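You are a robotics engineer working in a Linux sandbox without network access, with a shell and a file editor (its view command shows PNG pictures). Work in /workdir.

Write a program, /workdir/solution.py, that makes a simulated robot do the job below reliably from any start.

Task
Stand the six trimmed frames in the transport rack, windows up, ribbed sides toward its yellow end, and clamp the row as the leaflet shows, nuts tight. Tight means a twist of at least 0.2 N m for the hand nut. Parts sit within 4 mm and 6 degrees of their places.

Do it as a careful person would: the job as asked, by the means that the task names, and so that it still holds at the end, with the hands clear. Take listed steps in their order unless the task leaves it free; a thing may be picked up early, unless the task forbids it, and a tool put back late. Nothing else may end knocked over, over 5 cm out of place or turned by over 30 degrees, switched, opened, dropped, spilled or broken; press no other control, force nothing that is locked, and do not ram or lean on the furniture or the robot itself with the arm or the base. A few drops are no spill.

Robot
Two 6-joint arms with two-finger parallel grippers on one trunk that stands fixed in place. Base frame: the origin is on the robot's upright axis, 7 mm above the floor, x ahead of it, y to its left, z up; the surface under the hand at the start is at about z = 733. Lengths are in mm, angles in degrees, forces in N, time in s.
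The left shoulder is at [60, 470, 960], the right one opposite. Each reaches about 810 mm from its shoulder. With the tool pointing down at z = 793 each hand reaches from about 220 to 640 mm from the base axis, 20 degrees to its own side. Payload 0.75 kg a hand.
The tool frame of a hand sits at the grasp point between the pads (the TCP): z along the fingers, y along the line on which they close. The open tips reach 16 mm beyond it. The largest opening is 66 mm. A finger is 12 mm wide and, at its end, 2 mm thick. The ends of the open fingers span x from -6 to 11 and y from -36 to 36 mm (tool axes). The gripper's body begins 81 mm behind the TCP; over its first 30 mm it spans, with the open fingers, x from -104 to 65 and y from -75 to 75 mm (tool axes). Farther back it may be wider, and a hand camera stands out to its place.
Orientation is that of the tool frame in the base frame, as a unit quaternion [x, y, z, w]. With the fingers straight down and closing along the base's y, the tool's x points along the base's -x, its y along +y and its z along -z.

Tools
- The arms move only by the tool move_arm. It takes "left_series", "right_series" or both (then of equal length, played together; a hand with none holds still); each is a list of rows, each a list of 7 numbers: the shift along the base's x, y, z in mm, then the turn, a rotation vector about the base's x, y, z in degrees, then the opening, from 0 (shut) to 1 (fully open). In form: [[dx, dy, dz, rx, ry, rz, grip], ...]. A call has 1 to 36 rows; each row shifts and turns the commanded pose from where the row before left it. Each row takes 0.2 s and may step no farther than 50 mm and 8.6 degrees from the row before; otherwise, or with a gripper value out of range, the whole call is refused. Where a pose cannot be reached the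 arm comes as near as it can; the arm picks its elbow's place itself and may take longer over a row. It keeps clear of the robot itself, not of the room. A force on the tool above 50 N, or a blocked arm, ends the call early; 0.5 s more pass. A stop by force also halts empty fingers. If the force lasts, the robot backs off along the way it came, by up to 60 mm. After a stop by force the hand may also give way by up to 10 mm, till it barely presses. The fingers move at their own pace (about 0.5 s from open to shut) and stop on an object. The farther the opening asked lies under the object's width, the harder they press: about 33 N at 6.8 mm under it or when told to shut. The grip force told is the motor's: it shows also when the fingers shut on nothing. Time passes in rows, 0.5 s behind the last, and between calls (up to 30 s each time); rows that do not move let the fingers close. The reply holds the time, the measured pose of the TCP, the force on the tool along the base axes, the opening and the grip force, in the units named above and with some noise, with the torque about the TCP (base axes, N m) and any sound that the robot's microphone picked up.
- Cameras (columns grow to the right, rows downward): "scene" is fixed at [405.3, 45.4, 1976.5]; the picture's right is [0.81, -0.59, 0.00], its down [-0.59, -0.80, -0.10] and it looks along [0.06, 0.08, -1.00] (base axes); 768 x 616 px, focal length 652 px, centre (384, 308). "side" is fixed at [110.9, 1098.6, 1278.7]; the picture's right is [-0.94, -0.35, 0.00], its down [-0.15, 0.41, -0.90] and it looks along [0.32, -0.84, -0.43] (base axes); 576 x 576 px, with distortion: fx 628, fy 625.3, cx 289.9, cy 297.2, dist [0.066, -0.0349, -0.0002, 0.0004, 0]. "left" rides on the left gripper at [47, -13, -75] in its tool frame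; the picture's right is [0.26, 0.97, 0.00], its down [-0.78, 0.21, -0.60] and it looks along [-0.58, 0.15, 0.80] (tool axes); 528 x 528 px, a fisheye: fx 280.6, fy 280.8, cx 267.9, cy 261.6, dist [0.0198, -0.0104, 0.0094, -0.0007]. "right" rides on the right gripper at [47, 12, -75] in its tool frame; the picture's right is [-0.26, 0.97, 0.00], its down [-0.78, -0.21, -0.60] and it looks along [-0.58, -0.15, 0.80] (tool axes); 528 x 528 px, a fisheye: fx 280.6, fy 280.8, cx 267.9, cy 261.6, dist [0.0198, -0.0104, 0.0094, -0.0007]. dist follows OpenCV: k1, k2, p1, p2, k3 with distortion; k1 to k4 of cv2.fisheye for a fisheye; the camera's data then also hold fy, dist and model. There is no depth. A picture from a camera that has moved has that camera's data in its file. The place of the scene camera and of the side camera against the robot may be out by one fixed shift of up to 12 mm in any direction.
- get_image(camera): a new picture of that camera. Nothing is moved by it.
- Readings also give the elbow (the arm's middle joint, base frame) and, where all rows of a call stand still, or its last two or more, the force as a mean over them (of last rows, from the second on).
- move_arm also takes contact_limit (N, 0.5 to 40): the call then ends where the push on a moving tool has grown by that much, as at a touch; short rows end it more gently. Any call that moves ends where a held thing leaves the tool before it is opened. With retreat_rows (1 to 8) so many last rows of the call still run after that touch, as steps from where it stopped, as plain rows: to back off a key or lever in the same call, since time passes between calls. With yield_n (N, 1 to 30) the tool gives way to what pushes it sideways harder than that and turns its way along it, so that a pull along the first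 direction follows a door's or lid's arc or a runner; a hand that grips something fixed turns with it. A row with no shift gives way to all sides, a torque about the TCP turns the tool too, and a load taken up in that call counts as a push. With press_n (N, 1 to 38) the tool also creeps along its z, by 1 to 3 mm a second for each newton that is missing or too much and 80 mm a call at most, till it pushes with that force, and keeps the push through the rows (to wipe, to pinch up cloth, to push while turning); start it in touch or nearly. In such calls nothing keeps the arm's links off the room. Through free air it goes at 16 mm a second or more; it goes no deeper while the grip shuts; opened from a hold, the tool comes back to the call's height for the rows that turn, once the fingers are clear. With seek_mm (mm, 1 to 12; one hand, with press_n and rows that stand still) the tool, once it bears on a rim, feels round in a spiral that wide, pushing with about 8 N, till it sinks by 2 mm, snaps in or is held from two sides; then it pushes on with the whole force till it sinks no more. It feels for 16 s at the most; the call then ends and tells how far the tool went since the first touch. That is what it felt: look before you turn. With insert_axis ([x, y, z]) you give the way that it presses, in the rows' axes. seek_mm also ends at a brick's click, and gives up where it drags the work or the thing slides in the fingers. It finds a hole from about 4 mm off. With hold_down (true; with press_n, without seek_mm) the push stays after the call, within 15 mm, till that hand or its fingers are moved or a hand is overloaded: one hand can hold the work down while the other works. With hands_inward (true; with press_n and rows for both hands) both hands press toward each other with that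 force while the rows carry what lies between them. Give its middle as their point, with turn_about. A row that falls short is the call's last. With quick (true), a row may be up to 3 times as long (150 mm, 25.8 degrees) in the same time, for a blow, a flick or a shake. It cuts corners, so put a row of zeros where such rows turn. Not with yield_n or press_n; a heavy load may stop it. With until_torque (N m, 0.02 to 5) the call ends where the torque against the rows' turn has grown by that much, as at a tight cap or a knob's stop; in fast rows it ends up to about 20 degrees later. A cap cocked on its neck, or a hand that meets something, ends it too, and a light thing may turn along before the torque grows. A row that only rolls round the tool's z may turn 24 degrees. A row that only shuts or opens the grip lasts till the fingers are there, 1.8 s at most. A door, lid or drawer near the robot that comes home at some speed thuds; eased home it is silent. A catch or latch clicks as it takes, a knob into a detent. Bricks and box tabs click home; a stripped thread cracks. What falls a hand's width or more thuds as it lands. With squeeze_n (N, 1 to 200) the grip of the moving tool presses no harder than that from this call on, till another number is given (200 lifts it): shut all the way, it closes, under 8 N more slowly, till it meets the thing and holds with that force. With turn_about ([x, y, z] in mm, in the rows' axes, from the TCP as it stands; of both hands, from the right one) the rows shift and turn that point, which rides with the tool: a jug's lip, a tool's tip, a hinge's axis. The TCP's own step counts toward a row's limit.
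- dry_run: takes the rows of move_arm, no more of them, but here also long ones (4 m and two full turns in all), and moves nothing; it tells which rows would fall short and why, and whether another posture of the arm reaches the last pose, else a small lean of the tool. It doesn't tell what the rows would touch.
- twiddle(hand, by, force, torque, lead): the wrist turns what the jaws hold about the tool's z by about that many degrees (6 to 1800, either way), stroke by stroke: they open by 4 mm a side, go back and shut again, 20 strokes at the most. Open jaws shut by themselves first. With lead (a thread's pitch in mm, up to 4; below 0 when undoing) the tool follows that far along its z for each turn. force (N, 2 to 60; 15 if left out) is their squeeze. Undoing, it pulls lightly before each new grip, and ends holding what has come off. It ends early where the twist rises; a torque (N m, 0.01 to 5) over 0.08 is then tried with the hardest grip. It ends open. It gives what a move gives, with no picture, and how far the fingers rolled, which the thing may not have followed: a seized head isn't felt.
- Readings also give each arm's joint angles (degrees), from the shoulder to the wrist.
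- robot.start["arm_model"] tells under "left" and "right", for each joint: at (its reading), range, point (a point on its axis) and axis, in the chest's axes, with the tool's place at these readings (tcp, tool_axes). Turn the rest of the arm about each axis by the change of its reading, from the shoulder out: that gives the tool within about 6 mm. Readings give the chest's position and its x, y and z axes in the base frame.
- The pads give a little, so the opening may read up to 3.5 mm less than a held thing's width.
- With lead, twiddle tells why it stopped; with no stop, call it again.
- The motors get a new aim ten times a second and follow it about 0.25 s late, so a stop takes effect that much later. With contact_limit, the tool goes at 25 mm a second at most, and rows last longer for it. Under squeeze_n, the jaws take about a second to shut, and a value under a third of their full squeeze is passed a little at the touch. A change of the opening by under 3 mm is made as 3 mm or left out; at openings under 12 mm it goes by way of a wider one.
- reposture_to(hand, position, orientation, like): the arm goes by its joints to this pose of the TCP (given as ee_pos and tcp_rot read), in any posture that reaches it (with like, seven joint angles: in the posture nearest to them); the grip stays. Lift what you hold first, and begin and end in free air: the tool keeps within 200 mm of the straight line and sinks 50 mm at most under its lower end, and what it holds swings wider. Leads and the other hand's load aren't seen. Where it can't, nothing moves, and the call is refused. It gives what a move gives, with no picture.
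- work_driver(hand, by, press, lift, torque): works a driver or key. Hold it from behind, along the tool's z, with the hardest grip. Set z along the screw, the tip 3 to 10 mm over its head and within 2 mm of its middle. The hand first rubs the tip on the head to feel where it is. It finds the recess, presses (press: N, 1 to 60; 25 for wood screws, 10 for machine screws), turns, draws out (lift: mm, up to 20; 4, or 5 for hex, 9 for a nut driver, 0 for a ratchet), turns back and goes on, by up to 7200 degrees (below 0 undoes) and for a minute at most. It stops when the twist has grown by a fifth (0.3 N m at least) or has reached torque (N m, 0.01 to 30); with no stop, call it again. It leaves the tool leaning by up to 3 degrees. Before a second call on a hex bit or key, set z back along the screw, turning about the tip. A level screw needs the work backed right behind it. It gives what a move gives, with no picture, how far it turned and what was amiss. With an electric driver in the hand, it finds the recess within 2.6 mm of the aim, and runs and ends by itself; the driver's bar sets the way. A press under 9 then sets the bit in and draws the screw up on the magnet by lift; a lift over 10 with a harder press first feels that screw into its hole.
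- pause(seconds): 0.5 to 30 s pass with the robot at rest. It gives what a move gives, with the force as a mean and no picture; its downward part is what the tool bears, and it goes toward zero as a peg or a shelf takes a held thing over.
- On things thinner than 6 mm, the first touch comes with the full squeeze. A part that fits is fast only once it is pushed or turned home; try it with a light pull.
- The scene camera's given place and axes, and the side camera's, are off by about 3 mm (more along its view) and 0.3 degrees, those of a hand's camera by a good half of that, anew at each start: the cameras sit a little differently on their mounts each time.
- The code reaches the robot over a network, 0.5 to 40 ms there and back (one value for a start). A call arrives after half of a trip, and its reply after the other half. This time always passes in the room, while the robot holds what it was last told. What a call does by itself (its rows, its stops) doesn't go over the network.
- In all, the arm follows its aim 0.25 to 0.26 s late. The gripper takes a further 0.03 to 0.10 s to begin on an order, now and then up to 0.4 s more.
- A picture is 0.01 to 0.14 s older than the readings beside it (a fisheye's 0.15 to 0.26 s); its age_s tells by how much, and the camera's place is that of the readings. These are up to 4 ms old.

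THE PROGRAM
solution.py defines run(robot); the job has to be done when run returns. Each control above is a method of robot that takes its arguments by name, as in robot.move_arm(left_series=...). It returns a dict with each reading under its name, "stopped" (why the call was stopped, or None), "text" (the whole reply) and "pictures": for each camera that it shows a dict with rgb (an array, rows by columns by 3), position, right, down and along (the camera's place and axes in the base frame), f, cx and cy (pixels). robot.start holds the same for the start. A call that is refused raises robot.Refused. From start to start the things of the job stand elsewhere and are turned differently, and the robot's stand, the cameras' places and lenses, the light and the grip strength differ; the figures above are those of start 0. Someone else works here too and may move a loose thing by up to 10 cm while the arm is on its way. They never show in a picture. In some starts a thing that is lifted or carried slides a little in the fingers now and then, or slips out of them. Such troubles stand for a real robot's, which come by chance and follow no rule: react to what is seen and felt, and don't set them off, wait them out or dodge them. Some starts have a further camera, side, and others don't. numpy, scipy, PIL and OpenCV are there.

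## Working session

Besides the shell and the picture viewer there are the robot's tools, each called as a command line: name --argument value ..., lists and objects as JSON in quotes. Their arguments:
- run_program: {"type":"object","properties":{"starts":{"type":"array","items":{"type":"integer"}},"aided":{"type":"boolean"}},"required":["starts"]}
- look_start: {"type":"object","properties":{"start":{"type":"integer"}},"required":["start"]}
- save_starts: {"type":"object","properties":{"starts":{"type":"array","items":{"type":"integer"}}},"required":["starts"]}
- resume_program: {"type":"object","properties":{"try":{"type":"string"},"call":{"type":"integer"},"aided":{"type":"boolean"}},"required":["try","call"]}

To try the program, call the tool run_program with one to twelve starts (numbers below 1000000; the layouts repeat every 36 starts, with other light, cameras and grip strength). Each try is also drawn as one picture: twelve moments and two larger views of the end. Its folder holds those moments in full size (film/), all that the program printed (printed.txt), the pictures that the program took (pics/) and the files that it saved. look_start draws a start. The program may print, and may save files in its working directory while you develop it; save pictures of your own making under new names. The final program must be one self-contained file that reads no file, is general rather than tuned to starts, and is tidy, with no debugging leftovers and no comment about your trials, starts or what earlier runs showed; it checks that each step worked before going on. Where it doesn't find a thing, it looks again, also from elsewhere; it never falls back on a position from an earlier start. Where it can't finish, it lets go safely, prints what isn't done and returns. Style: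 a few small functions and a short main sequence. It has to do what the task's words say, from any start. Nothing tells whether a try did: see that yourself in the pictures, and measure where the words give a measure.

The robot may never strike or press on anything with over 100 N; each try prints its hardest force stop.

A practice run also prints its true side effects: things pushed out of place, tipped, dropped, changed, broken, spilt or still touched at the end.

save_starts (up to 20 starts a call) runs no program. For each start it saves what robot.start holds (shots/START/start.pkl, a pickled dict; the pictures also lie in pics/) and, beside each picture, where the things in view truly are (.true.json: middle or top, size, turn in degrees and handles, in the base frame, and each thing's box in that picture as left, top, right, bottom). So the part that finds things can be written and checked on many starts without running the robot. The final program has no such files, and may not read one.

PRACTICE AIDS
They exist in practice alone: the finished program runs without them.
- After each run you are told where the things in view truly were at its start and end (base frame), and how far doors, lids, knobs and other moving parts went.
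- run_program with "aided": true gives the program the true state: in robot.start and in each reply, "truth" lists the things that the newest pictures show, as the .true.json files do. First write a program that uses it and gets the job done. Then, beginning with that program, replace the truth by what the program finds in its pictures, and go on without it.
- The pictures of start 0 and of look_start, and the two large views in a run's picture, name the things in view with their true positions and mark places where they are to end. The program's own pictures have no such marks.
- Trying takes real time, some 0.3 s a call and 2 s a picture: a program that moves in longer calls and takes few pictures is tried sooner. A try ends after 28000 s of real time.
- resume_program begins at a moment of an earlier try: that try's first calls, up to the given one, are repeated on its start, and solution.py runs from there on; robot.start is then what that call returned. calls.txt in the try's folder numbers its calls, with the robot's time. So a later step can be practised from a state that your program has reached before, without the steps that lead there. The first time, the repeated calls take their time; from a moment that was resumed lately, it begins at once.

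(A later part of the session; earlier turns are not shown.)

```bash
cd /workdir && wc -l src/*.py && cat mk.sh && cat src/1_geo.py src/2_shapes.py src/3_arm.py
```

```text
   71 src/1_geo.py
  125 src/2_shapes.py
  193 src/3_arm.py
  309 src/4_vision.py
  202 src/5_find.py
  157 src/6_paths.py
  148 src/7_grasps.py
  292 src/8_skills.py
   63 src/9_main.py
   40 src/exp.py
    8 src/exp2.py
   56 src/exp3.py
   73 src/hook.py
 1737 total
#!/bin/bash
cd /workdir/src; cat [1-9]_*.py "$@" > ../solution.py; python3 -m py_compile ../solution.py; rm -rf ../__pycache__
"""Stands six frames in the transport rack and clamps the row with pads, tubes, bar and nuts.

One Kalman filter fits edge models of the things to the pictures; it also calibrates the arms.
Grasps, stopovers and paths are searched against the same models. Units: mm and degrees.
"""
import collections
import contextlib
import copy
import itertools
import operator

import cv2
import numpy as np
from numpy.linalg import inv, norm
from scipy.spatial import Delaunay, cKDTree
from scipy.spatial.transform import Rotation

X, Y, Z = np.eye(3)
RNG = np.random.default_rng(0)
first = operator.itemgetter(0)


class Trouble(Exception):
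    """A step did not work."""


# ---------------------------------------------------------------- poses (4 x 4, also in stacks)

def pose(place=(0, 0, 0), spin=(0, 0, 0)):
    place, spin = np.broadcast_arrays(place, np.radians(spin))
    M = np.zeros(place.shape[:-1] + (4, 4))
    M[..., :3, :3] = Rotation.from_rotvec(spin.reshape(-1, 3).copy()).as_matrix().reshape(spin.shape + (3,))
    M[..., :3, 3], M[..., 3, 3] = place, 1
    return M


def turn(axis, angle):
    return pose(spin=np.multiply.outer(angle, axis))


def place_of(M):
    return M[..., :3, 3]


def spin_of(M):
    return Rotation.from_matrix(M[..., :3, :3]).as_rotvec(degrees=True)


def apply(M, points):
    return points @ np.swapaxes(M[..., :3, :3], -1, -2) + M[..., None, :3, 3]


def unit(v):
    return v / (norm(v, axis=-1, keepdims=True) + 1e-12)


def gap(A, B):
    """Distance and angle between two poses."""
    return norm(place_of(A - B), axis=-1), norm(spin_of(inv(A) @ B), axis=-1)


def line(A, B, count):
    """Poses on the straight way from A to B, without A."""
    D, share = inv(A) @ B, np.linspace(0, 1, count + 1)[1:, None]
    return A @ pose(share * place_of(D), share * spin_of(D))


def grid(*axes):
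    return np.stack(np.meshgrid(*axes, indexing="ij"), -1).reshape(-1, len(axes))


# ---------------------------------------------------------------- shapes of the things

WALL, TABLE, BLACK, WHITE, GREY, YELLOW, RED, BLUE, WOOD, STEEL = range(10)
COLOURS = np.array([(190, 190, 190), (45, 100, 90), (13, 17, 16), (190, 190, 190), (100, 100, 98),
                    (170, 130, 30), (140, 50, 45), (40, 62, 105), (115, 83, 55), (150, 150, 150)], float)


def box(paint, x, y, z):
    """A part with these ranges; a single number is a half width."""
    return paint, False, *np.transpose([(-r, r) if np.isscalar(r) else sorted(r) for r in (x, y, z)])


def rod(paint, radius, z, x=0):
    return paint, True, *box(paint, (x - radius, x + radius), radius, z)[2:]


def mirrored(part, axis=X):
    paint, is_rod, low, high = part
    return [part, (paint, is_rod, np.where(axis, -high, low), np.where(axis, -low, high))]


def skin(low, high, step):
    """Points on the faces of the unit cube, about a step apart on a box of this size."""
    cube = grid(*[np.linspace(0, 1, 2 + int(abs(size) / step)) for size in high - low])
    return cube[(abs(cube - .5) > .499).any(1)]


class Shape:
    """Painted boxes and upright cylinders."""

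    def __init__(self, *parts):
        self.parts = parts
        self.paint, self.rods, low, high = map(np.array, zip(*parts))
        self.mid, self.half = (low + high) / 2, (high - low) / 2
        self.low, self.high = low.min(0), high.max(0)
        self.corners, self.points = grid(*zip(self.low, self.high)), self.surface(9)

    def surface(self, step):
        points = []
        for mid, half, is_rod in zip(self.mid, self.half, self.rods):
            cube = 2 * skin(-half, half, step) - 1
            if is_rod:
                cube[:, :2] /= np.maximum(1, norm(cube[:, :2], axis=1))[:, None]
            points.append(mid + half * cube)
        return np.vstack(points)

    def distance(self, points):
        """Signed distance of each point; beyond 45 mm only a lower bound."""
        result = norm(points - np.clip(points, self.low, self.high), axis=1)
        near = result < 45
        offset = abs(points[near, None] - self.mid)
        excess = offset - self.half
        excess[:, self.rods, 0] = norm(offset[:, self.rods, :2], axis=2) - self.half[self.rods, 0]
        excess[:, self.rods, 1] = -99
        result[near] = (norm(np.maximum(excess, 0), axis=2) + np.minimum(excess.max(2), 0)).min(1)
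        return result

    def hit(self, eye, rays):
        """Depth and paint where rays from the eye first meet the shape."""
        depth, paint = np.full(len(rays), np.inf), np.zeros(len(rays), int)
        a, b = (self.low - eye) / (rays + 1e-12), (self.high - eye) / (rays + 1e-12)
        some = np.minimum(a, b).max(1) < np.maximum(a, b).min(1)
        rays = rays[some] + 1e-12
        centre, reach = (self.mid - eye) / rays[:, None], self.half / abs(rays[:, None])
        to_axis, flat = (self.mid - eye)[self.rods, :2], (rays[:, :2] ** 2).sum(1, keepdims=True)
        nearest = rays[:, :2] @ to_axis.T / flat
        chord = nearest ** 2 - ((to_axis ** 2).sum(1) - self.half[self.rods, 0] ** 2) / flat
        centre[:, self.rods, :2], reach[:, self.rods, :2] = nearest[..., None], np.sqrt(chord.clip(0))[..., None]
        enter, leave = (centre - reach).max(2), (centre + reach).min(2)
        enter[(enter >= leave) | (enter < 0)] = np.inf
        depth[some], paint[some] = enter.min(1), self.paint[enter.argmin(1)]
        return depth, paint

    def edges(self, eye, step):
        """Points and directions along the edges and outlines."""
        ends = []
        for mid, half, is_rod in zip(self.mid, self.half, self.rods):
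            if is_rod:
                x, y = (eye - mid)[:2]
                graze = np.arctan2(y, x) + np.array([-1, 1]) * np.arccos(min(1, half[0] / np.hypot(x, y)))
                pairs = [[(np.cos(a), np.sin(a), z) for z in (-1, 1)] for a in graze]
                pairs += [[(np.cos(a + d), np.sin(a + d), z) for d in (0, .01)]
                          for a in np.arange(0, 6.28, min(.5, step / half[0])) for z in (-1, 1)]
            else:
                pairs = [[np.roll((t, u, v), k) for t in (-1, 1)]
                         for k in range(3) if half[k] > step / 2 for u in (-1, 1) for v in (-1, 1)]
            ends += list(mid + half * np.reshape(pairs, (-1, 2, 3)))
        start, end = np.swapaxes(ends, 0, 1)
        count = np.maximum(1, norm(end - start, axis=1) // step).astype(int)
        share = np.concatenate([(np.arange(n) + .5) / n for n in count])
        start, way = np.repeat(start, count, 0), np.repeat(end - start, count, 0)
        return start + way * share[:, None], unit(way)


FLOOR, WALLS, STUD_X, STUD_TOP = 12.5, 24, 168, 190
SHAPES = {
    "rack": Shape(box(GREY, (-185, 154), 98, (0, FLOOR)), box(YELLOW, (154, 185), 98, (0, FLOOR)),
                  box(YELLOW, (149.5, 153), 91, (FLOOR, WALLS)), box(GREY, (-153, -149.5), 91, (FLOOR, WALLS)),
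                  *mirrored(box(GREY, 153, (91, 94.5), (FLOOR, WALLS)), Y),
                  *[box(GREY, (x - 1.5, x + 1.5), 91, (FLOOR, WALLS)) for x in range(-126, 127, 42)],
                  *mirrored(rod(STEEL, 4, (FLOOR, STUD_TOP), STUD_X))),
    "frame": Shape(box(BLACK, 88, (-75, -73.2), 18), box(BLACK, 88, (-73.2, 11.8), (-18, 5.6)),
                   box(BLACK, 75, (11.8, 13.2), (-18, -10)), box(BLACK, 77, (60.2, 74.5), (-17.6, -1.8)),
                   box(BLACK, (-102, -88), (53, 65.5), (-13, 7)), box(BLACK, (-102, -88), (53, 59), (7, 13)),
                   box(BLACK, (-95, -88), (-60, -45), (-13, 1)),
                   *mirrored(box(BLACK, (75, 88), (11.8, 61), (-18, 5.8))),
                   *mirrored(box(BLACK, (77, 88), (61, 74.8), (-18, 5.8))),
                   *mirrored(box(BLACK, (77.5, 88), (73, 74.8), (5.8, 14.8))),
                   *mirrored(box(BLACK, (86, 88), (40, 73), (5.8, 14.8))),
                   *mirrored(box(BLACK, (86, 88), (25, 40), (5.8, 17.7))),
                   *mirrored(box(BLACK, (86, 88), (-73.2, -57), (5.6, 17.7)))),
    "pad": Shape(box(WHITE, 10, 88, 45)),
    "squashed pad": Shape(box(WHITE, 5.5, 88, 45)),
    "tube": Shape(rod(BLUE, 9.8, 78)),
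    "bar": Shape(box(WHITE, 185, 15, (7.6, 8)), box(TABLE, 185, 15, (-2, 7.5)), box(WHITE, 126, 12, (-8, -2)),
                 *mirrored(rod(BLACK, 4.7, (7.9, 8.02), STUD_X))),
    "nut": Shape(rod(RED, 14.6, 8), rod(BLACK, 4.2, 8.02)),
    "board": Shape(box(WOOD, 55, 35, (0, 10)), *mirrored(rod(STEEL, 4, (10, 40), 30))),
    "leaflet": Shape(box(WHITE, 210, 148, (-10, 0))),
    "table": Shape(box(TABLE, (120, 950), 800, (-40, 0))),
    "platform": Shape(box(BLACK, (-300, 182), 615, (700, 845)),
                      *mirrored(box(BLACK, (-10, 130), (400, 540), (845, 930)), Y)),
}


# ---------------------------------------------------------------- arms

ELBOW, FOREARM, HAND = np.array([59.55, 0, 300]), 300, 199.7
JOINT_LOW, JOINT_HIGH = np.array([-100, -70, 24, -162, 16, -163]), np.array([110, 68.5, 160, 162, 118, 163])
LEVERS = np.array([10, 10, 7, 5, 5, 3])
MOUNTS = {"left": pose((46.18, -13.83, -74.85), (-31.16, -23.94, 72.45)),
          "right": pose((46.74, 12.96, -75.0), (-25.66, -33.36, 100.8))}


def wedge(front, back, step):
    """Points on a block that tapers between two rectangles (x0, x1, y0, y1, z)."""
    u, v, w = skin(np.array([*back[0:3:2], back[4]]), np.array([*back[1:4:2], front[4]]), step).T
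    x0, x1, y0, y1, z = np.outer(front, 1 - w) + np.outer(back, w)
    return np.c_[x0 + u * (x1 - x0), y0 + v * (y1 - y0), z]


FINGER = [wedge((-6, 6, 0, 2, 16), (-13, 13, 1, 11, -8), 5),
          wedge((-13, 13, 1, 11, -8), (-28, 28, 5, 28, -46), 10),
          wedge((-29, 29, 5, 29, -48), (-26, 26, 6, 27, -72), 14)]
PALM = [wedge((-21, 21, -75, 75, -73), (-21, 21, -75, 75, -102), 15),
        wedge((-30, 30, -26, 26, -102), (-25, 25, -30, 30, -220), 20),
        wedge((-104, -30, -23, 23, -99), (-114, -30, -23, 23, -150), 16)]
CAMERA = wedge((-13, 13, -13, 13, -1), (-13, 13, -13, 13, -26), 14)
LIMBS = [wedge((-25, 25, -30, 30, 60), (-25, 90, -35, 35, 325), 40),
         wedge((-22, 22, -30, 30, 0), (-22, 22, -30, 30, 300), 24)]


def fingers(opening):
    return [(part + Y * opening / 2) * (1, side, 1) for part in FINGER for side in (-1, 1)]


class Arm:
    """Kinematics and motion. Joint angles are true ones unless they are called read."""

    def __init__(self, world, name):
        self.world, self.name, self.side = world, name, -1 if name == "left" else 1
        self.shoulder, self.mount = np.array([60, -470 * self.side, 960]), MOUNTS[name]
        self.joint_error = self.depends_on = world.unknowns([.7, .7, .7, 2.5, 2.5, 2.5])
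        self.mount_error = world.unknowns([2, 2, 2.5, .2, .2, .2])
        self.lag, self.heading, self.jaws, self.held, self.width = np.zeros(6), np.zeros(6), 66, None, 0
        self.note(world.robot.start)
        self.command, self.wanted = self.fk(self.read), self.read

    def links(self, q):
        q1, q2, q3, q4, q5, q6 = np.moveaxis(q, -1, 0)
        upper = pose(self.shoulder) @ turn(Z, self.side * q1) @ turn(Y, q2)
        fore = upper @ pose(ELBOW) @ turn(Y, q3) @ turn(Z, self.side * q4)
        return upper, fore, fore @ pose(FOREARM * Z) @ turn(Y, q5) @ turn(Z, self.side * q6) @ pose(HAND * Z)

    def fk(self, q):
        return self.links(q)[2]

    def ik(self, M):
        x, y, z = np.moveaxis(place_of(M) - HAND * M[..., :3, 2] - self.shoulder, -1, 0)
        upper, crank = norm(ELBOW), np.arctan2(ELBOW[0], ELBOW[2])
        bend = np.arccos(np.clip((x * x + y * y + z * z - upper ** 2 - FOREARM ** 2) / (2 * upper * FOREARM), -1, .992))
        lean = np.arctan2(np.hypot(x, y), z) - np.arctan2(FOREARM * np.sin(bend), upper + FOREARM * np.cos(bend))
        W = turn(Y, -np.degrees(lean + bend)) @ turn(Z, -np.degrees(np.arctan2(y, x))) @ M
        angles = (np.arctan2(y, x), lean - crank, bend + crank, np.arctan2(W[..., 1, 2], W[..., 0, 2]),
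                  np.arccos(W[..., 2, 2].clip(-1, 1)), np.arctan2(W[..., 2, 1], -W[..., 2, 0]))
        return np.degrees(np.stack(angles, -1)) * [self.side, 1, 1, self.side, 1, self.side]

    @property
    def offsets(self):
        return self.world.state[self.joint_error]

    @property
    def q(self):
        return self.read + self.offsets

    @property
    def tool(self):
        return self.fk(self.q)

    @property
    def grasp(self):
        return inv(self.held.pose) @ self.tool

    @property
    def other(self):
        return next(arm for arm in self.world.arms if arm is not self)

    def frame(self, state):
        return self.fk(self.read + state[..., self.joint_error])

    def blocks(self, q, opening):
        """The arm as convex clouds of points: fingers first, the upper arm last."""
        upper, fore, tool = self.links(q)
        hand = fingers(opening) + PALM + [apply(self.mount, CAMERA)]
        return [apply(tool, part) for part in hand] + [apply(fore, LIMBS[1]), apply(upper, LIMBS[0])]

    def note(self, reply):
        spin = Rotation.from_quat(reply[self.name + "_tcp_rot"]).as_rotvec(degrees=True)
        self.read = self.ik(pose(reply[self.name + "_ee_pos"], spin))
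        self.opening, self.torque = reply[self.name + "_opening"], np.array(reply[self.name + "_ft_torque"])

    def softness(self, read):
        """How far each joint sags under the arm's weight, and how far it trails by friction."""
        upper, fore, tool = self.links(read + np.vstack([np.zeros(6), np.eye(6)]) * .01)
        height = place_of(fore)[:, 2] / 300 + .65 * fore[:, 2, 2] + .167 * tool[:, 2, 2]
        load = (height[0] - height[1:]) / np.radians(.01)
        band = np.array([.16, .55 + .44 * abs(load[1]), .36, .14, .2, .15])
        return load * [0, 1.05, .6, 2.7, 1.2, 0] + self.lag, band

    def rows_to(self, read, heading, quick=False):
        """Rows that bring the joints to these angles when they come from this side."""
        sag, band = self.softness(read)
        aim = self.fk(read - sag + band * heading)
        step = np.r_[place_of(aim - self.command), spin_of(aim @ inv(self.command))]
        count = 1 + int(max(norm(step[:3]) / 48, norm(step[3:]) / 8.4) / (3 if quick else 1))
        step = np.r_[(step[:3] / count).round(1), (step[3:] / count).round(2)]
        origin = place_of(self.command)
        self.command = pose(origin + count * step[:3], count * step[3:]) @ pose(-origin) @ self.command
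        self.wanted, self.heading = read, heading
        return [[*step.tolist(), self.jaws / 66]] * count

    def still(self, count):
        return [[0, 0, 0, 0, 0, 0, self.jaws / 66]] * count

    def resync(self):
        """Make the commanded pose known, with the arm resting where it is."""
        read = self.read - self.softness(self.read)[0]
        self.command = self.fk(read)
        self.note(self.world.robot.reposture_to(
            hand=self.name, position=place_of(self.command).tolist(), like=np.insert(read, 2, 0).tolist(),
            orientation=Rotation.from_matrix(self.command[:3, :3]).as_quat().tolist()))
        self.wanted, self.heading = self.read, np.zeros(6)

    def learn(self):
        """In free air: take what the last move fell short by into account."""
        self.lag = np.clip(self.lag + .7 * (self.read - self.wanted) * abs(self.heading), -1.5, 1.5)
        self.wanted = self.read

    def grip(self, opening):
        """Relax the joints, then move the fingers."""
        if opening != self.jaws:
            rows = self.rows_to(self.read, np.zeros(6))
            self.jaws = float(opening)
            play({self: rows + self.still(3)})
            self.wanted = self.read


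def in_reach(q, slack=0):
    return ((q > JOINT_LOW - slack) & (q < JOINT_HIGH + slack)).all(-1)


def play(series, **options):
    """Play the rows of one arm, or of both together."""
    world = next(iter(series)).world
    for start in range(0, max(map(len, series.values())), 36):
        batch = {arm.name + "_series": rows[start:start + 36] for arm, rows in series.items()}
        reply = world.robot.move_arm(**batch, **options)
        for arm in world.arms:
            arm.note(reply)
            if reply["stopped"]:
                arm.resync()
        if reply["stopped"]:
            raise Trouble(reply["stopped"])


def follow(paths, pace, **options):
    """Take each arm through its joint angles at so many mm a row; slow moves take up the slack first."""
    series, quick = {arm: [] for arm in paths}, pace > 40
    for goals in zip(*paths.values()):
        starts = np.array([arm.wanted for arm in paths])
        ways = np.subtract(goals, [arm.offsets for arm in paths]) - starts
        headings, count = np.sign(ways) * (abs(ways) > .02), 1 + int(norm(ways * LEVERS, axis=1).max() / pace)
        slack = pace < 20 and (headings != [arm.heading for arm in paths]).any()
        for share in np.arange(0 if slack else 1, count + 1) / count:
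            steps = [arm.rows_to(*aim, quick) for arm, *aim in zip(paths, starts + share * ways, headings)]
            for arm, rows in zip(paths, steps):
                series[arm] += rows + arm.still(max(map(len, steps)) - len(rows))
    play({arm: rows + arm.still(1) for arm, rows in series.items()}, quick=quick, **options)


def glide(arm, tool, pace=12):
    """Move the tool straight to a pose."""
    start = arm.fk(arm.wanted + arm.offsets)
    path = arm.ik(line(start, tool, 1 + int(np.dot(gap(start, tool), (1, 2)) / max(10, pace / 2))))
    if not in_reach(path, slack=6).all():
        raise Trouble(f"the {arm.name} arm does not reach that far")
    follow({arm: path}, pace)


def settle(arm, tool, within, points=np.zeros((1, 3))):
    """In free air: creep up to a pose until these points of the tool's frame are so near to where they belong."""
    for attempt in range(8):
        glide(arm, tool)
        arm.learn()
        if norm((apply(arm.tool, points) - apply(tool, points)) * (1, 1, .5), axis=1).max() < within + .1 * attempt:
            break
```

```bash
cd /workdir && cat src/7_grasps.py src/9_main.py
```

```text
# ---------------------------------------------------------------- grasps and stopovers

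def grasps(point, closing, approach, width, tilts, cost=0, leans=(0,)):
    """Tool poses in a thing's frame, tilted about the closing line, with their widths and costs."""
    base = pose(point, spin_of(np.transpose([np.cross(closing, approach), closing, approach])))
    return [(base @ turn(X, lean) @ turn(Y, tilt) @ pose(-9 * Z, roll * Z), width, cost + (tilt / 70) ** 2 + abs(lean) / 12)
            for tilt, lean, roll in itertools.product(tilts, leans, (0, 180))]


def fitting(kind, *families):
    """Those grasps in which the open hand is clear of the thing itself."""
    body, distance = np.vstack(PALM + [apply(mount, CAMERA) for mount in MOUNTS.values()]), SHAPES[kind].distance
    good = [(M, width, cost) for M, width, cost in itertools.chain(*families) if distance(apply(M, body)).min() > 6
            and distance(apply(M, np.vstack(fingers(width + SPARE) + fingers(width + 2 * SPARE)))).min() > 1.5]
    return [np.array(column) for column in zip(*good)]


SWEEP = range(-60, 61, 10)
GRASPS = {
    "frame": fitting("frame", *[grasps((x, 67, -10), Z, -Y, 16, SWEEP, abs(x) / 40) for x in (-35, 0, 25)],
                     *[grasps((x, 68, -s * 3 - 10), Y, s * Z, 14.5, SWEEP, 1 + abs(x) / 60)
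                       for x in (-35, 0, 25) for s in (-1, 1)],
                     *[grasps((x, 37, s * -4 - 6), X, s * Z, 13, SWEEP, 3) for x in (-81.5, 81.5) for s in (-1, 1)],
                     grasps((0, 68, -7), Y, -Z, 19, range(-40, 41, 20), 3, (-20, -12, 12, 20)),
                     grasps((0, -74, 16), Y, -Z, 4, range(-30, 31, 15), 4, (-12, -6, 0, 6, 12))),
    "pad": fitting("pad", grasps((0, 0, 33), X, -Z, 18, SWEEP), grasps((0, 80, 37), X, -unit(Y + Z), 18, range(-30, 31, 5)),
                   *[grasps((0, y, 37), X, -Z, 18, range(-12, 13, 4)) for y in (34, 40, 46, 52)]),
    "tube": fitting("tube", *[grasps(z * Z, Y, -Z, 20, range(0, 91, 10), (68 - z) / 100) for z in (68, 40, 0)]),
    "bar": fitting("bar", *[grasps((x, 0, 3), Y, -Z, 30, range(-45, 46, 5), x / 12) for x in (0, 9, 18)],
                   *[grasps((x, 0, 3 + lean / 3.5), Y, -Z, 30 + lean / 6, range(-20, 21, 10), 2, (-lean, lean))
                     for x in (0, 12) for lean in (7, 14, 20)]),
    "nut": fitting("nut", grasps(2.5 * Z, Y, -Z, 30, range(0, 71, 5))),
}
ROUND = turn(Z, np.arange(0, 360, 15))
SYMMETRIES = {"frame": pose()[None], "pad": pose(spin=180 * np.array([0 * X, X, Y, Z])), "bar": turn(Z, [0, 180]),
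              "tube": np.vstack([ROUND, ROUND @ turn(X, 180)]), "nut": ROUND}


def strain(q, slack=0):
    """The cost of a set of postures that the arm has to glide between: a stretched arm is less exact."""
    cost = 15 / (q[..., 2] - 18).clip(1) + (q[..., 1] / 66) ** 16 + (q[..., 3] / 200) ** 2 + (q[..., 5] / 190) ** 6
    return np.where(in_reach(q, slack) & (abs(q - q[0]).max(-1) < 100), cost, np.inf).max(0)


Hold = collections.namedtuple("Hold", "cost arm grasp width slant", defaults=[None])


def holds_at(thing, M, *also, only=None):
    """For each arm and kind of grasp, or only for a hold that it has, the best hold on the thing at M that also
    reaches the further poses."""
    tools, widths, costs = (only.grasp[None], [only.width], [0]) if only else GRASPS[thing.kind]
    ways, holds, slack = SYMMETRIES[thing.kind] @ tools[:, None], {}, 3 if only else 0
    needed = np.array([M @ ways @ BACK_OFF] + [place @ ways for place in (M, *also)])
    for arm in [only.arm] if only else thing.world.arms:
        space, whims = Space(arm, thing, AWAY), RNG.random(len(tools)) * thing.world.setbacks / 3
        for k, strains in enumerate(strain(arm.ik(needed), slack)):
            for way in np.argsort(strains)[:np.isfinite(strains).sum()]:
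                room = space.room(M @ ways[k, way], widths[k], slack)
                if room > 0:
                    hold = Hold(strains[way] + costs[k] / 2 + 4 / (room + 1) + whims[k], arm, ways[k, way], widths[k])
                    holds[arm, k] = min(holds.get((arm, k), hold), hold, key=first)
                if room > 3:
                    break
    return holds


def raised(M, height):
    return pose(height * Z) @ M


def in_shadow(world, M, start):
    """Whether a place is abreast of the rack, and so far beyond its middle or farther."""
    x, y, _ = np.moveaxis(place_of(inv(world.rack.pose) @ M), -1, 0)
    return (abs(x) < 240) & (y * np.sign(world.rack.pose[0, 1]) > start)


def stopovers(thing, count):
    """Poses in which the thing rests on free table."""
    world, corners = thing.world, thing.shape.corners + 8 * np.sign(thing.shape.corners)
    poses = pose(RNG.uniform((200, -600, 0), (720, 650, 0), (count, 3)), np.outer(RNG.uniform(0, 360, count), Z))
    poses = world.table @ poses @ RNG.choice([resting(thing.kind, tip * (thing.kind == "frame")) for tip in (0, 90)], count)
    poses = poses[(world.area.find_simplex(apply(poses, corners)[..., :2]) >= 0).all(1)]
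    space = Space(world.arms[0], thing)
    for point in thing.shape.surface(45):
        poses = poses[space.distances(apply(poses, point[None])[:, 0], table=False) > 22] if len(poses) else poses
    return poses


def meeting_places(thing, count):
    """Poses in the air between the arms."""
    poses = pose(RNG.uniform((300, -120, 200), (520, 120, 380), (count, 3)), RNG.normal(size=(count, 3)) * 10)
    tips = RNG.uniform(0, 180 if thing.kind == "frame" else 360, count)
    return thing.world.table @ poses @ turn(Z, RNG.uniform(0, 360, count)) @ turn(X, tips)


def draw_holds(thing, holds, poses):
    """A hold drawn at random for each pose, cheap ones more often: costs, holds, tool poses."""
    costs, symmetries = np.array([hold.cost for hold in holds]), RNG.choice(SYMMETRIES[thing.kind], len(poses))
    drawn = RNG.choice(len(holds), len(poses), p=np.exp(-costs) / np.exp(-costs).sum())
    tools = poses @ symmetries @ np.array([hold.grasp for hold in holds])[drawn]
    strains = strain(holds[0].arm.ik(np.array([tools, tools @ BACK_OFF, raised(tools, 45)])))
    return costs[drawn] + strains, [holds[k] for k in drawn], tools


Exchange = collections.namedtuple("Exchange", "cost old new pose in_air")


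def exchanges_by(thing, takes, leaves, in_air):
    """Changes from one of these holds of an arm to one of those, in the air or by way of the table, the cheapest first."""
    places = meeting_places(thing, 15000) if in_air else stopovers(thing, 15000)
    if not len(places):
        return
    poses = RNG.choice(places, 15000)
    (cost, old, old_tools), (more, new, new_tools) = (draw_holds(thing, holds, poses) for holds in (takes, leaves))
    apart = norm(place_of((old_tools - new_tools) @ pose(-40 * Z)), axis=1)
    cost += more + ((110 / (apart + 1)) ** 3 if in_air else 2 + in_shadow(thing.world, poses, -160))
    for k in np.argsort(cost)[:min(200, np.isfinite(cost).sum())]:
        ends = (old[k], old_tools[k]), (new[k], new_tools[k])
        if all(Space(hold.arm, thing, other.arm.ik(its_tool) if in_air else AWAY).room(tool, hold.width) > 10 * in_air
               for (hold, tool), (other, its_tool) in (ends, ends[::-1])):
            M = old_tools[k] @ inv(old[k].grasp)
            if not in_air or Space(old[k].arm, thing).distances(apply(M, thing.shape.points)).min() > 25:
                yield Exchange(cost[k], old[k], new[k]._replace(grasp=inv(M) @ new_tools[k]), M, in_air)


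def exchanges(thing, takes, leaves, count=1, ways=(False, True)):
    """So many exchanges of each sort, the cheapest first."""
    found = []
    for giver, taker, in_air in itertools.product(thing.world.arms, thing.world.arms, ways):
        old, new = [hold for hold in takes if hold.arm is giver], [hold for hold in leaves if hold.arm is taker]
        if old and new and not (in_air and (giver is taker or thing.kind in ("bar", "nut"))):
            found += itertools.islice(exchanges_by(thing, old, new, in_air), count)
    return sorted(found, key=first)


def any_holds(thing):
    return [Hold(cost / 4, arm, grasp, width) for arm in thing.world.arms for grasp, width, cost in zip(*GRASPS[thing.kind])]


def next_exchange(thing, hold, leaves):
    """The first of up to three exchanges that lead from a hold to one of those."""
    for _ in range(3):
        for swap in exchanges(thing, [hold], leaves) or exchanges(thing, [hold], leaves):
            return swap
        leaves = [swap.old._replace(cost=swap.cost) for swap in exchanges(thing, any_holds(thing), leaves, 30)]
    raise Trouble(f"no hand gets a hold that lets a {thing.kind} go in")


# ---------------------------------------------------------------- the job

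def look_around(world):
    shots = survey(world)
    if any(thing.seat for thing in world.things):
        spot(nearest(shots, world.rack.pose)[:3], world.rack, [(2, 1), (10, 4), (30, 10), (60, 20)])
    else:
        get_bearings(world, shots)
    refit(world, shots)
    find_things(world, shots, STOCK)
    refit(world, shots)
    for kind, (count, _) in STOCK.items():
        if len(world.all(kind)) < count:
            raise Trouble(f"a {kind} is not to be seen")


def withdraw(arm):
    """Put down what the hand still holds and fold the arm away."""
    with contextlib.suppress(Trouble):
        if arm.held and arm.opening > arm.width / 3 - 2:
            glide(arm, raised(arm.tool, 15))
            spot(pictures_of(arm.held), arm.held, DOUBTS)
            put_aside(arm)
    with contextlib.suppress(Trouble):
        if arm.held:
            lose(arm)
        arm.grip(max(arm.jaws, arm.width + SPARE))
        if Space(arm).clearance(arm.q) < 10:
            glide(arm, arm.tool @ BACK_OFF)
    with contextlib.suppress(Trouble):
        travel(arm, AWAY)


def empty_seats(world):
    return [seat for seat in SEATS if all(thing.seat is not seat for thing in world.things)]


def assemble(world):
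    for seat in empty_seats(world):
        if seat.kind == "frame":
            clear_behind_rack(world)
        fill(world, seat)
    for nut in (world.all("nut") * 2)[:3]:
        tighten(nut)


def run(robot):
    world = World(robot)
    for arm in world.arms:
        arm.resync()
    for _ in range(10):
        try:
            look_around(world)
            assemble(world)
            print("The row is clamped.")
            return
        except (Trouble, robot.Refused) as trouble:
            print("Trouble:", trouble)
            world.setbacks += 1
        finally:
            for arm in sorted(world.arms, key=lambda arm: bool(arm.held)):
                withdraw(arm)
    print("Not done:", *[f"a {seat.kind} is not in place," for seat in empty_seats(world)], "the nuts are not tight.")
```

```bash
cd /workdir && cat src/8_skills.py
```

```text
# ---------------------------------------------------------------- taking and putting

IN_HAND, IN_RACK = [1, 1, 1, 1.5, 2.5, 1.5], [1, 1, 1, .5, .5, .5]


def go(arm, tool):
    if not arm.other.held:
        travel(arm.other, AWAY)
    travel(arm, arm.ik(tool))


def open_around(arm, thing, tool):
    """Open so that the fingers have most room there, on their inner and their outer sides."""
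    space = Space(arm, thing)
    arm.grip(arm.width + max(range(SPARE, 21, 2), key=lambda spare: min(
        spare / 2, 1 + space.distances(apply(tool, np.vstack(fingers(arm.width + spare))) + 8 * Z).min())))


def let_go(arm, M, carrier, sigma):
    thing, arm.held = arm.held, None
    thing.put(M, carrier, sigma)
    open_around(arm, thing, arm.tool)
    glide(arm, arm.tool @ BACK_OFF)
    arm.learn()


def approach(thing, hold):
    open_around(hold.arm, thing, thing.pose @ hold.grasp)
    go(hold.arm, thing.pose @ hold.grasp @ BACK_OFF)
    return glance(hold.arm, thing)


def take(thing, hold):
    """Grip a thing and lift it, or take it over from the other hand."""
    arm, arm.width = hold.arm, hold.width
    if not approach(thing, hold):
        confirm(pictures_of(thing), thing)
        approach(thing, hold)
    settle(arm, thing.pose @ hold.grasp @ pose(-24 * Z), 1.5)
    settle(arm, thing.pose @ hold.grasp, 1.2)
    arm.grip(0)
    if not hold.width / 3 - 2 < arm.opening < hold.width + 5:
        raise Trouble(f"the fingers missed a {thing.kind}")
    arm.held = thing
    if arm.other.held:
        let_go(arm.other, thing.pose, arm, IN_HAND)
    else:
        thing.put(thing.pose, arm, IN_HAND)
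        glide(arm, raised(arm.tool, 45), 8)
        arm.learn()
    glance(arm, thing)


def lose(arm):
    """Expect a thing that has left the fingers on whatever lies beneath."""
    thing, space = arm.held, Space(arm)
    falling = raised(thing.pose, -np.arange(0, 900, 3)[:, None])
    M = next((M for M in falling if space.distances(apply(M, thing.shape.points)).min() < 0), thing.pose)
    thing.put(M, arm.world, leeway(M))
    arm.held = None


def hold_of(arm):
    return Hold(0, arm, arm.grasp, arm.width)


def lowest_points(arm, M):
    """The corners that the held thing stands on at M, in the tool's frame."""
    corners = arm.held.shape.corners
    return apply(inv(arm.grasp), corners[np.argsort(apply(M, corners)[:, 2])[:4]])


def set_down(arm, M):
    local = inv(arm.world.table) @ M
    go(arm, raised(M, 30) @ arm.grasp)
    if not glance(arm, arm.held):
        confirm(pictures_of(arm.held), arm.held)
    M = arm.world.table @ local
    settle(arm, raised(M, 7) @ arm.grasp, 1.5, lowest_points(arm, M))
    glide(arm, raised(M, -3) @ arm.grasp, 4)
    let_go(arm, M, arm.world, 1.5 * ON_TABLE)


def put_aside(arm):
    swaps = exchanges(arm.held, [hold_of(arm)], any_holds(arm.held), ways=[False])
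    if not swaps:
        raise Trouble(f"there is no place to put a {arm.held.kind} down")
    set_down(arm, swaps[0].pose)


def takes_of(thing):
    return holds_at(thing, thing.pose, raised(thing.pose, 45))


def examine(thing):
    """Take a close look at a loose thing."""
    world, shots = thing.world, pictures_of(thing)
    world.things.remove(thing)
    *_, M = max((try_out(shots, thing.kind, M) for M in lookalikes(thing)), key=first)
    world.things.append(thing)
    thing.put(M, world, leeway(M))
    confirm(shots, thing)


def clear_behind_rack(world):
    """Fetch small parts from behind the rack before the frames bar the way to them."""
    for thing in world.all("nut"):
        if not thing.seat and in_shadow(world, thing.pose, 90) and takes_of(thing):
            examine(thing)
            for hold in sorted(takes_of(thing).values(), key=first)[:1]:
                take(thing, hold)
                put_aside(hold.arm)


# ---------------------------------------------------------------- filling the rack

Seat = collections.namedtuple("Seat", "kind local depth play slants", defaults=[pose()[None]])
UPRIGHT, BAR_Z, PITCH, FIRST_TURN, TIGHT = turn(Z, 90) @ turn(X, 90), 171, 1.25, 45, .3
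SEATS = [*[Seat("frame", pose((x, 0, 88)) @ UPRIGHT, 12, 2.2) for x in range(-105, 106, 42)],
         *[Seat("pad", pose((s * 138.3, 0, 58)), 10, 1.5, pose(-42 * Z, s * np.outer([8, 5], Y)) @ pose(44 * Z))
           for s in (-1, 1)],
         *[Seat("tube", pose((x, 0, 91)), 177, .8) for x in (-STUD_X, STUD_X)],
         Seat("bar", pose(BAR_Z * Z), 21, 1, turn(X, sorted(range(-21, 22, 3), key=abs))),
         *[Seat("nut", pose((x, 0, STUD_TOP + 5)), 3, .8) for x in (-STUD_X, STUD_X)]]
RING = turn(Z, [0, 180, 60, 240, 120, 300])[:, :3, 0]
NUDGES = np.vstack([0 * RING[:2], RING, 0 * RING[:2], 2 * RING])


def leaves_of(thing, seat, only=None):
    """The holds in which the thing can go into its seat; it goes in at more of a slant only if the arms need that."""
    leaves = {}
    for slant, penalty in zip(seat.slants, gap(seat.slants[0], seat.slants)[1] / 3):
        if all(hold.cost > penalty + 2 for hold in leaves.values()):
            M = thing.world.rack.pose @ seat.local @ slant
            also = raised(M, seat.depth + 8), M @ turn(Z, -FIRST_TURN * (seat.kind == "nut"))
            for key, hold in holds_at(thing, M, *also, only=only).items():
                hold = hold._replace(cost=hold.cost + penalty, slant=slant)
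                leaves[key] = min(leaves.get(key, hold), hold, key=first)
    return leaves


def choose(world, seat):
    """A loose thing for the seat, the hold to pick it up in, and the holds in which it can go in."""
    rack = world.rack.pose
    loose = [thing for thing in world.all(seat.kind) if not thing.seat]
    for thing in sorted(loose, key=lambda thing: ((inv(rack) @ thing.pose)[0, 3] > 0, gap(thing.pose, rack @ seat.local)[0])):
        examine(thing)
        takes, leaves = takes_of(thing), leaves_of(thing, seat)
        if takes and leaves:
            easiest = min(takes.values(), key=first)
            plans = [(takes[key].cost + leaves[key].cost, takes[key]) for key in takes if key in leaves] + [(99, easiest)]
            if min(plans, key=first)[0] > easiest.cost + min(leaves.values(), key=first).cost + 3:
                plans += exchanges(thing, takes.values(), leaves.values())
            return thing, min(plans, key=first)[1], leaves.values()
    raise Trouble(f"no {seat.kind} can be taken to its place")


def fetch(world, seat):
    """Get a thing into a hand that can seat it; returns the hold in which it goes in."""
    thing, hold, leaves = choose(world, seat)
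    for _ in range(5):
        take(thing, hold)
        arm = hold.arm
        for leave in leaves_of(thing, seat, only=hold_of(arm)).values():
            return leave
        swap = next_exchange(thing, hold_of(arm), leaves)
        if swap.in_air:
            go(arm, swap.pose @ arm.grasp)
        else:
            set_down(arm, swap.pose)
        hold = swap.new
    raise Trouble(f"a {seat.kind} keeps changing hands")


def lower(arm, M, goal):
    """Bring the held thing down to this height over M, if it follows; returns its height."""
    glide(arm, raised(M, goal) @ arm.grasp, 4)
    return (arm.held.pose - M)[2, 3]


def rub(arm, M):
    """Work the held thing to and fro across M."""
    ways = np.array([X, -X, 0 * X, Y, -Y, 0 * X]) @ arm.world.rack.pose[:3, :3].T
    size = 2.2 + norm(lowest_points(arm, M).mean(0)) / 35
    follow({arm: arm.ik(pose(size * ways) @ M @ arm.grasp)}, 7)


def poke(arm, M, depth):
    """Feel the held thing down onto M; returns how far above M it stays."""
    settle(arm, raised(M, depth + 4) @ arm.grasp, .5, lowest_points(arm, M))
    for goal in [goal for goal in (depth - 8, depth - 16, *range(depth - 24, 0, -25)) if goal > 0] + [-5]:
        if goal < depth - 30:
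            travel(arm.other, AWAY)
        height = lower(arm, M, goal)
        if height > max(goal + 4.5, .5 if arm.held.kind == "nut" else 3):
            rub(arm, raised(M, height - 2.5))
            height = lower(arm, M, goal)
        if height > goal + 4.5:
            break
    return height


def thread_takes(arm):
    """Give the nut a first turn on its stud and try it with a light pull."""
    glide(arm, raised(arm.held.pose, -5) @ pose(spin=-FIRST_TURN * arm.held.pose[2, :3]) @ arm.grasp, 30)
    start = arm.tool
    glide(arm, raised(start, 9), 4)
    return (arm.tool - start)[2, 3] < 5.5


def insert(arm, seat, local):
    """Feel the held thing into this pose in the rack."""
    thing, rack = arm.held, arm.world.rack
    go(arm, raised(rack.pose @ local, seat.depth + 10) @ arm.grasp)
    for nudge in pose(seat.play * NUDGES):
        confirm(pictures_of(thing, apply(arm.tool, lowest_points(arm, rack.pose @ local)).mean(0)), thing, rack)
        if poke(arm, rack.pose @ nudge @ local, seat.depth) < 4 and (thing.kind != "nut" or thread_takes(arm)):
            return
        glide(arm, raised(rack.pose @ nudge @ local, seat.depth + 10) @ arm.grasp, 8)
    raise Trouble(f"a {thing.kind} does not go in")


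def sits(thing, seat):
    """Whether the thing is in its seat, by position and by how upright it stands."""
    confirm(pictures_of(thing), thing.world.rack, thing)
    local = inv(thing.world.rack.pose) @ thing.pose
    upright = abs(local[2, :3] @ seat.local[2, :3]) > np.cos(np.radians(5))
    return upright and gap(local, seat.local)[0] < (10 if thing.kind == "tube" else 4)


def fill(world, seat):
    _, arm, grasp, _, slant = fetch(world, seat)
    thing, rack, way_round = arm.held, world.rack, grasp @ inv(arm.grasp)
    insert(arm, seat, seat.local @ slant @ way_round)
    let_go(arm, rack.pose @ seat.local @ way_round, rack, IN_RACK)
    if not any(sits(thing, seat) for _ in range(3)):
        raise Trouble(f"a {seat.kind} does not sit in its place")
    thing.seat, world.setbacks = seat, 0


def longest_stroke(arm, nut):
    """Tool poses, around the nut's middle and 8 degrees apart, of the longest clockwise turn that the arm can make."""
    space, best = Space(arm, nut, AWAY), []
    top = place_of(nut.world.rack.pose @ nut.seat.local)
    for grasp in GRASPS["nut"][0]:
        ring, stroke = pose(2 * Z) @ turn(Z, -np.arange(0, 720, 8)) @ grasp, []
        low, high = (arm.ik(pose(top + height * Z) @ ring) for height in (-9, 16))
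        usable = in_reach(low) & in_reach(high) & (abs(low - np.roll(low, 1, 0)).max(1) < 25) & (low[:, 2] > 32)
        for tool, q, fine in zip(ring, low, usable) if usable.sum() > 2 * len(best) else ():
            stroke = stroke + [tool] if fine and space.clearance(q, 46) > 1 else []
            best = max(best, stroke, key=len)
    return np.array(best)


def turn_nut(arm, nut, stroke, opening, friction):
    """One stroke in short steps, which ends where the nut is tight; returns the twists, less the arm's friction."""
    nut.world.rack.doubt(1.5, .5)
    glance(arm, nut)
    centre, sinking, twists = place_of(nut.pose), np.outer(np.arange(len(stroke)), Z) * PITCH / 45, []
    path = arm.ik(pose(centre - sinking) @ stroke)
    settle(arm, pose(centre) @ stroke[0], 1.2)
    arm.grip(opening)
    for *step, idle in zip(path[1::2], path[2::2], friction):
        if opening or sum(twists[-2:]) < 2 * TIGHT:
            follow({arm: step}, 40)
            twists.append(arm.torque[2] - idle)
            nut.local = pose(-sinking[2] * (not opening and twists[-1] < TIGHT)) @ nut.local
    arm.grip(46)
    follow({arm: arm.ik(pose(centre + 4 * Z) @ stroke[:2 * len(twists):3][::-1])}, 100)
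    arm.learn()
    return twists


def tighten(nut):
    """Turn a nut down until a fresh stroke meets its twist at once; a stroke with open fingers tells the arm's friction."""
    rack = nut.world.rack
    stroke, arm = max(((longest_stroke(arm, nut), arm) for arm in nut.world.arms), key=lambda way: len(way[0]))
    if len(stroke) < 7:
        raise Trouble("no hand can turn a nut")
    nut.put(rack.pose @ pose((nut.seat.local[0, 3], 0, (inv(rack.pose) @ nut.pose)[2, 3])), rack, [.1, .1, 1, 0, 0, 0])
    arm.width = 30
    arm.grip(46)
    go(arm, pose(place_of(nut.pose) + 16 * Z) @ stroke[0])
    friction = turn_nut(arm, nut, stroke, 46, np.zeros(len(stroke)))
    for _ in range(200 // len(friction) + 3):
        twists = turn_nut(arm, nut, stroke, 0, friction)
        if len(twists) <= 4 and sum(twists[-2:]) >= 2 * TIGHT and (inv(rack.pose) @ nut.pose)[2, 3] < BAR_Z + 18.5:
            glide(arm, raised(arm.tool, 20))
            return
    raise Trouble("a nut does not come tight")
```

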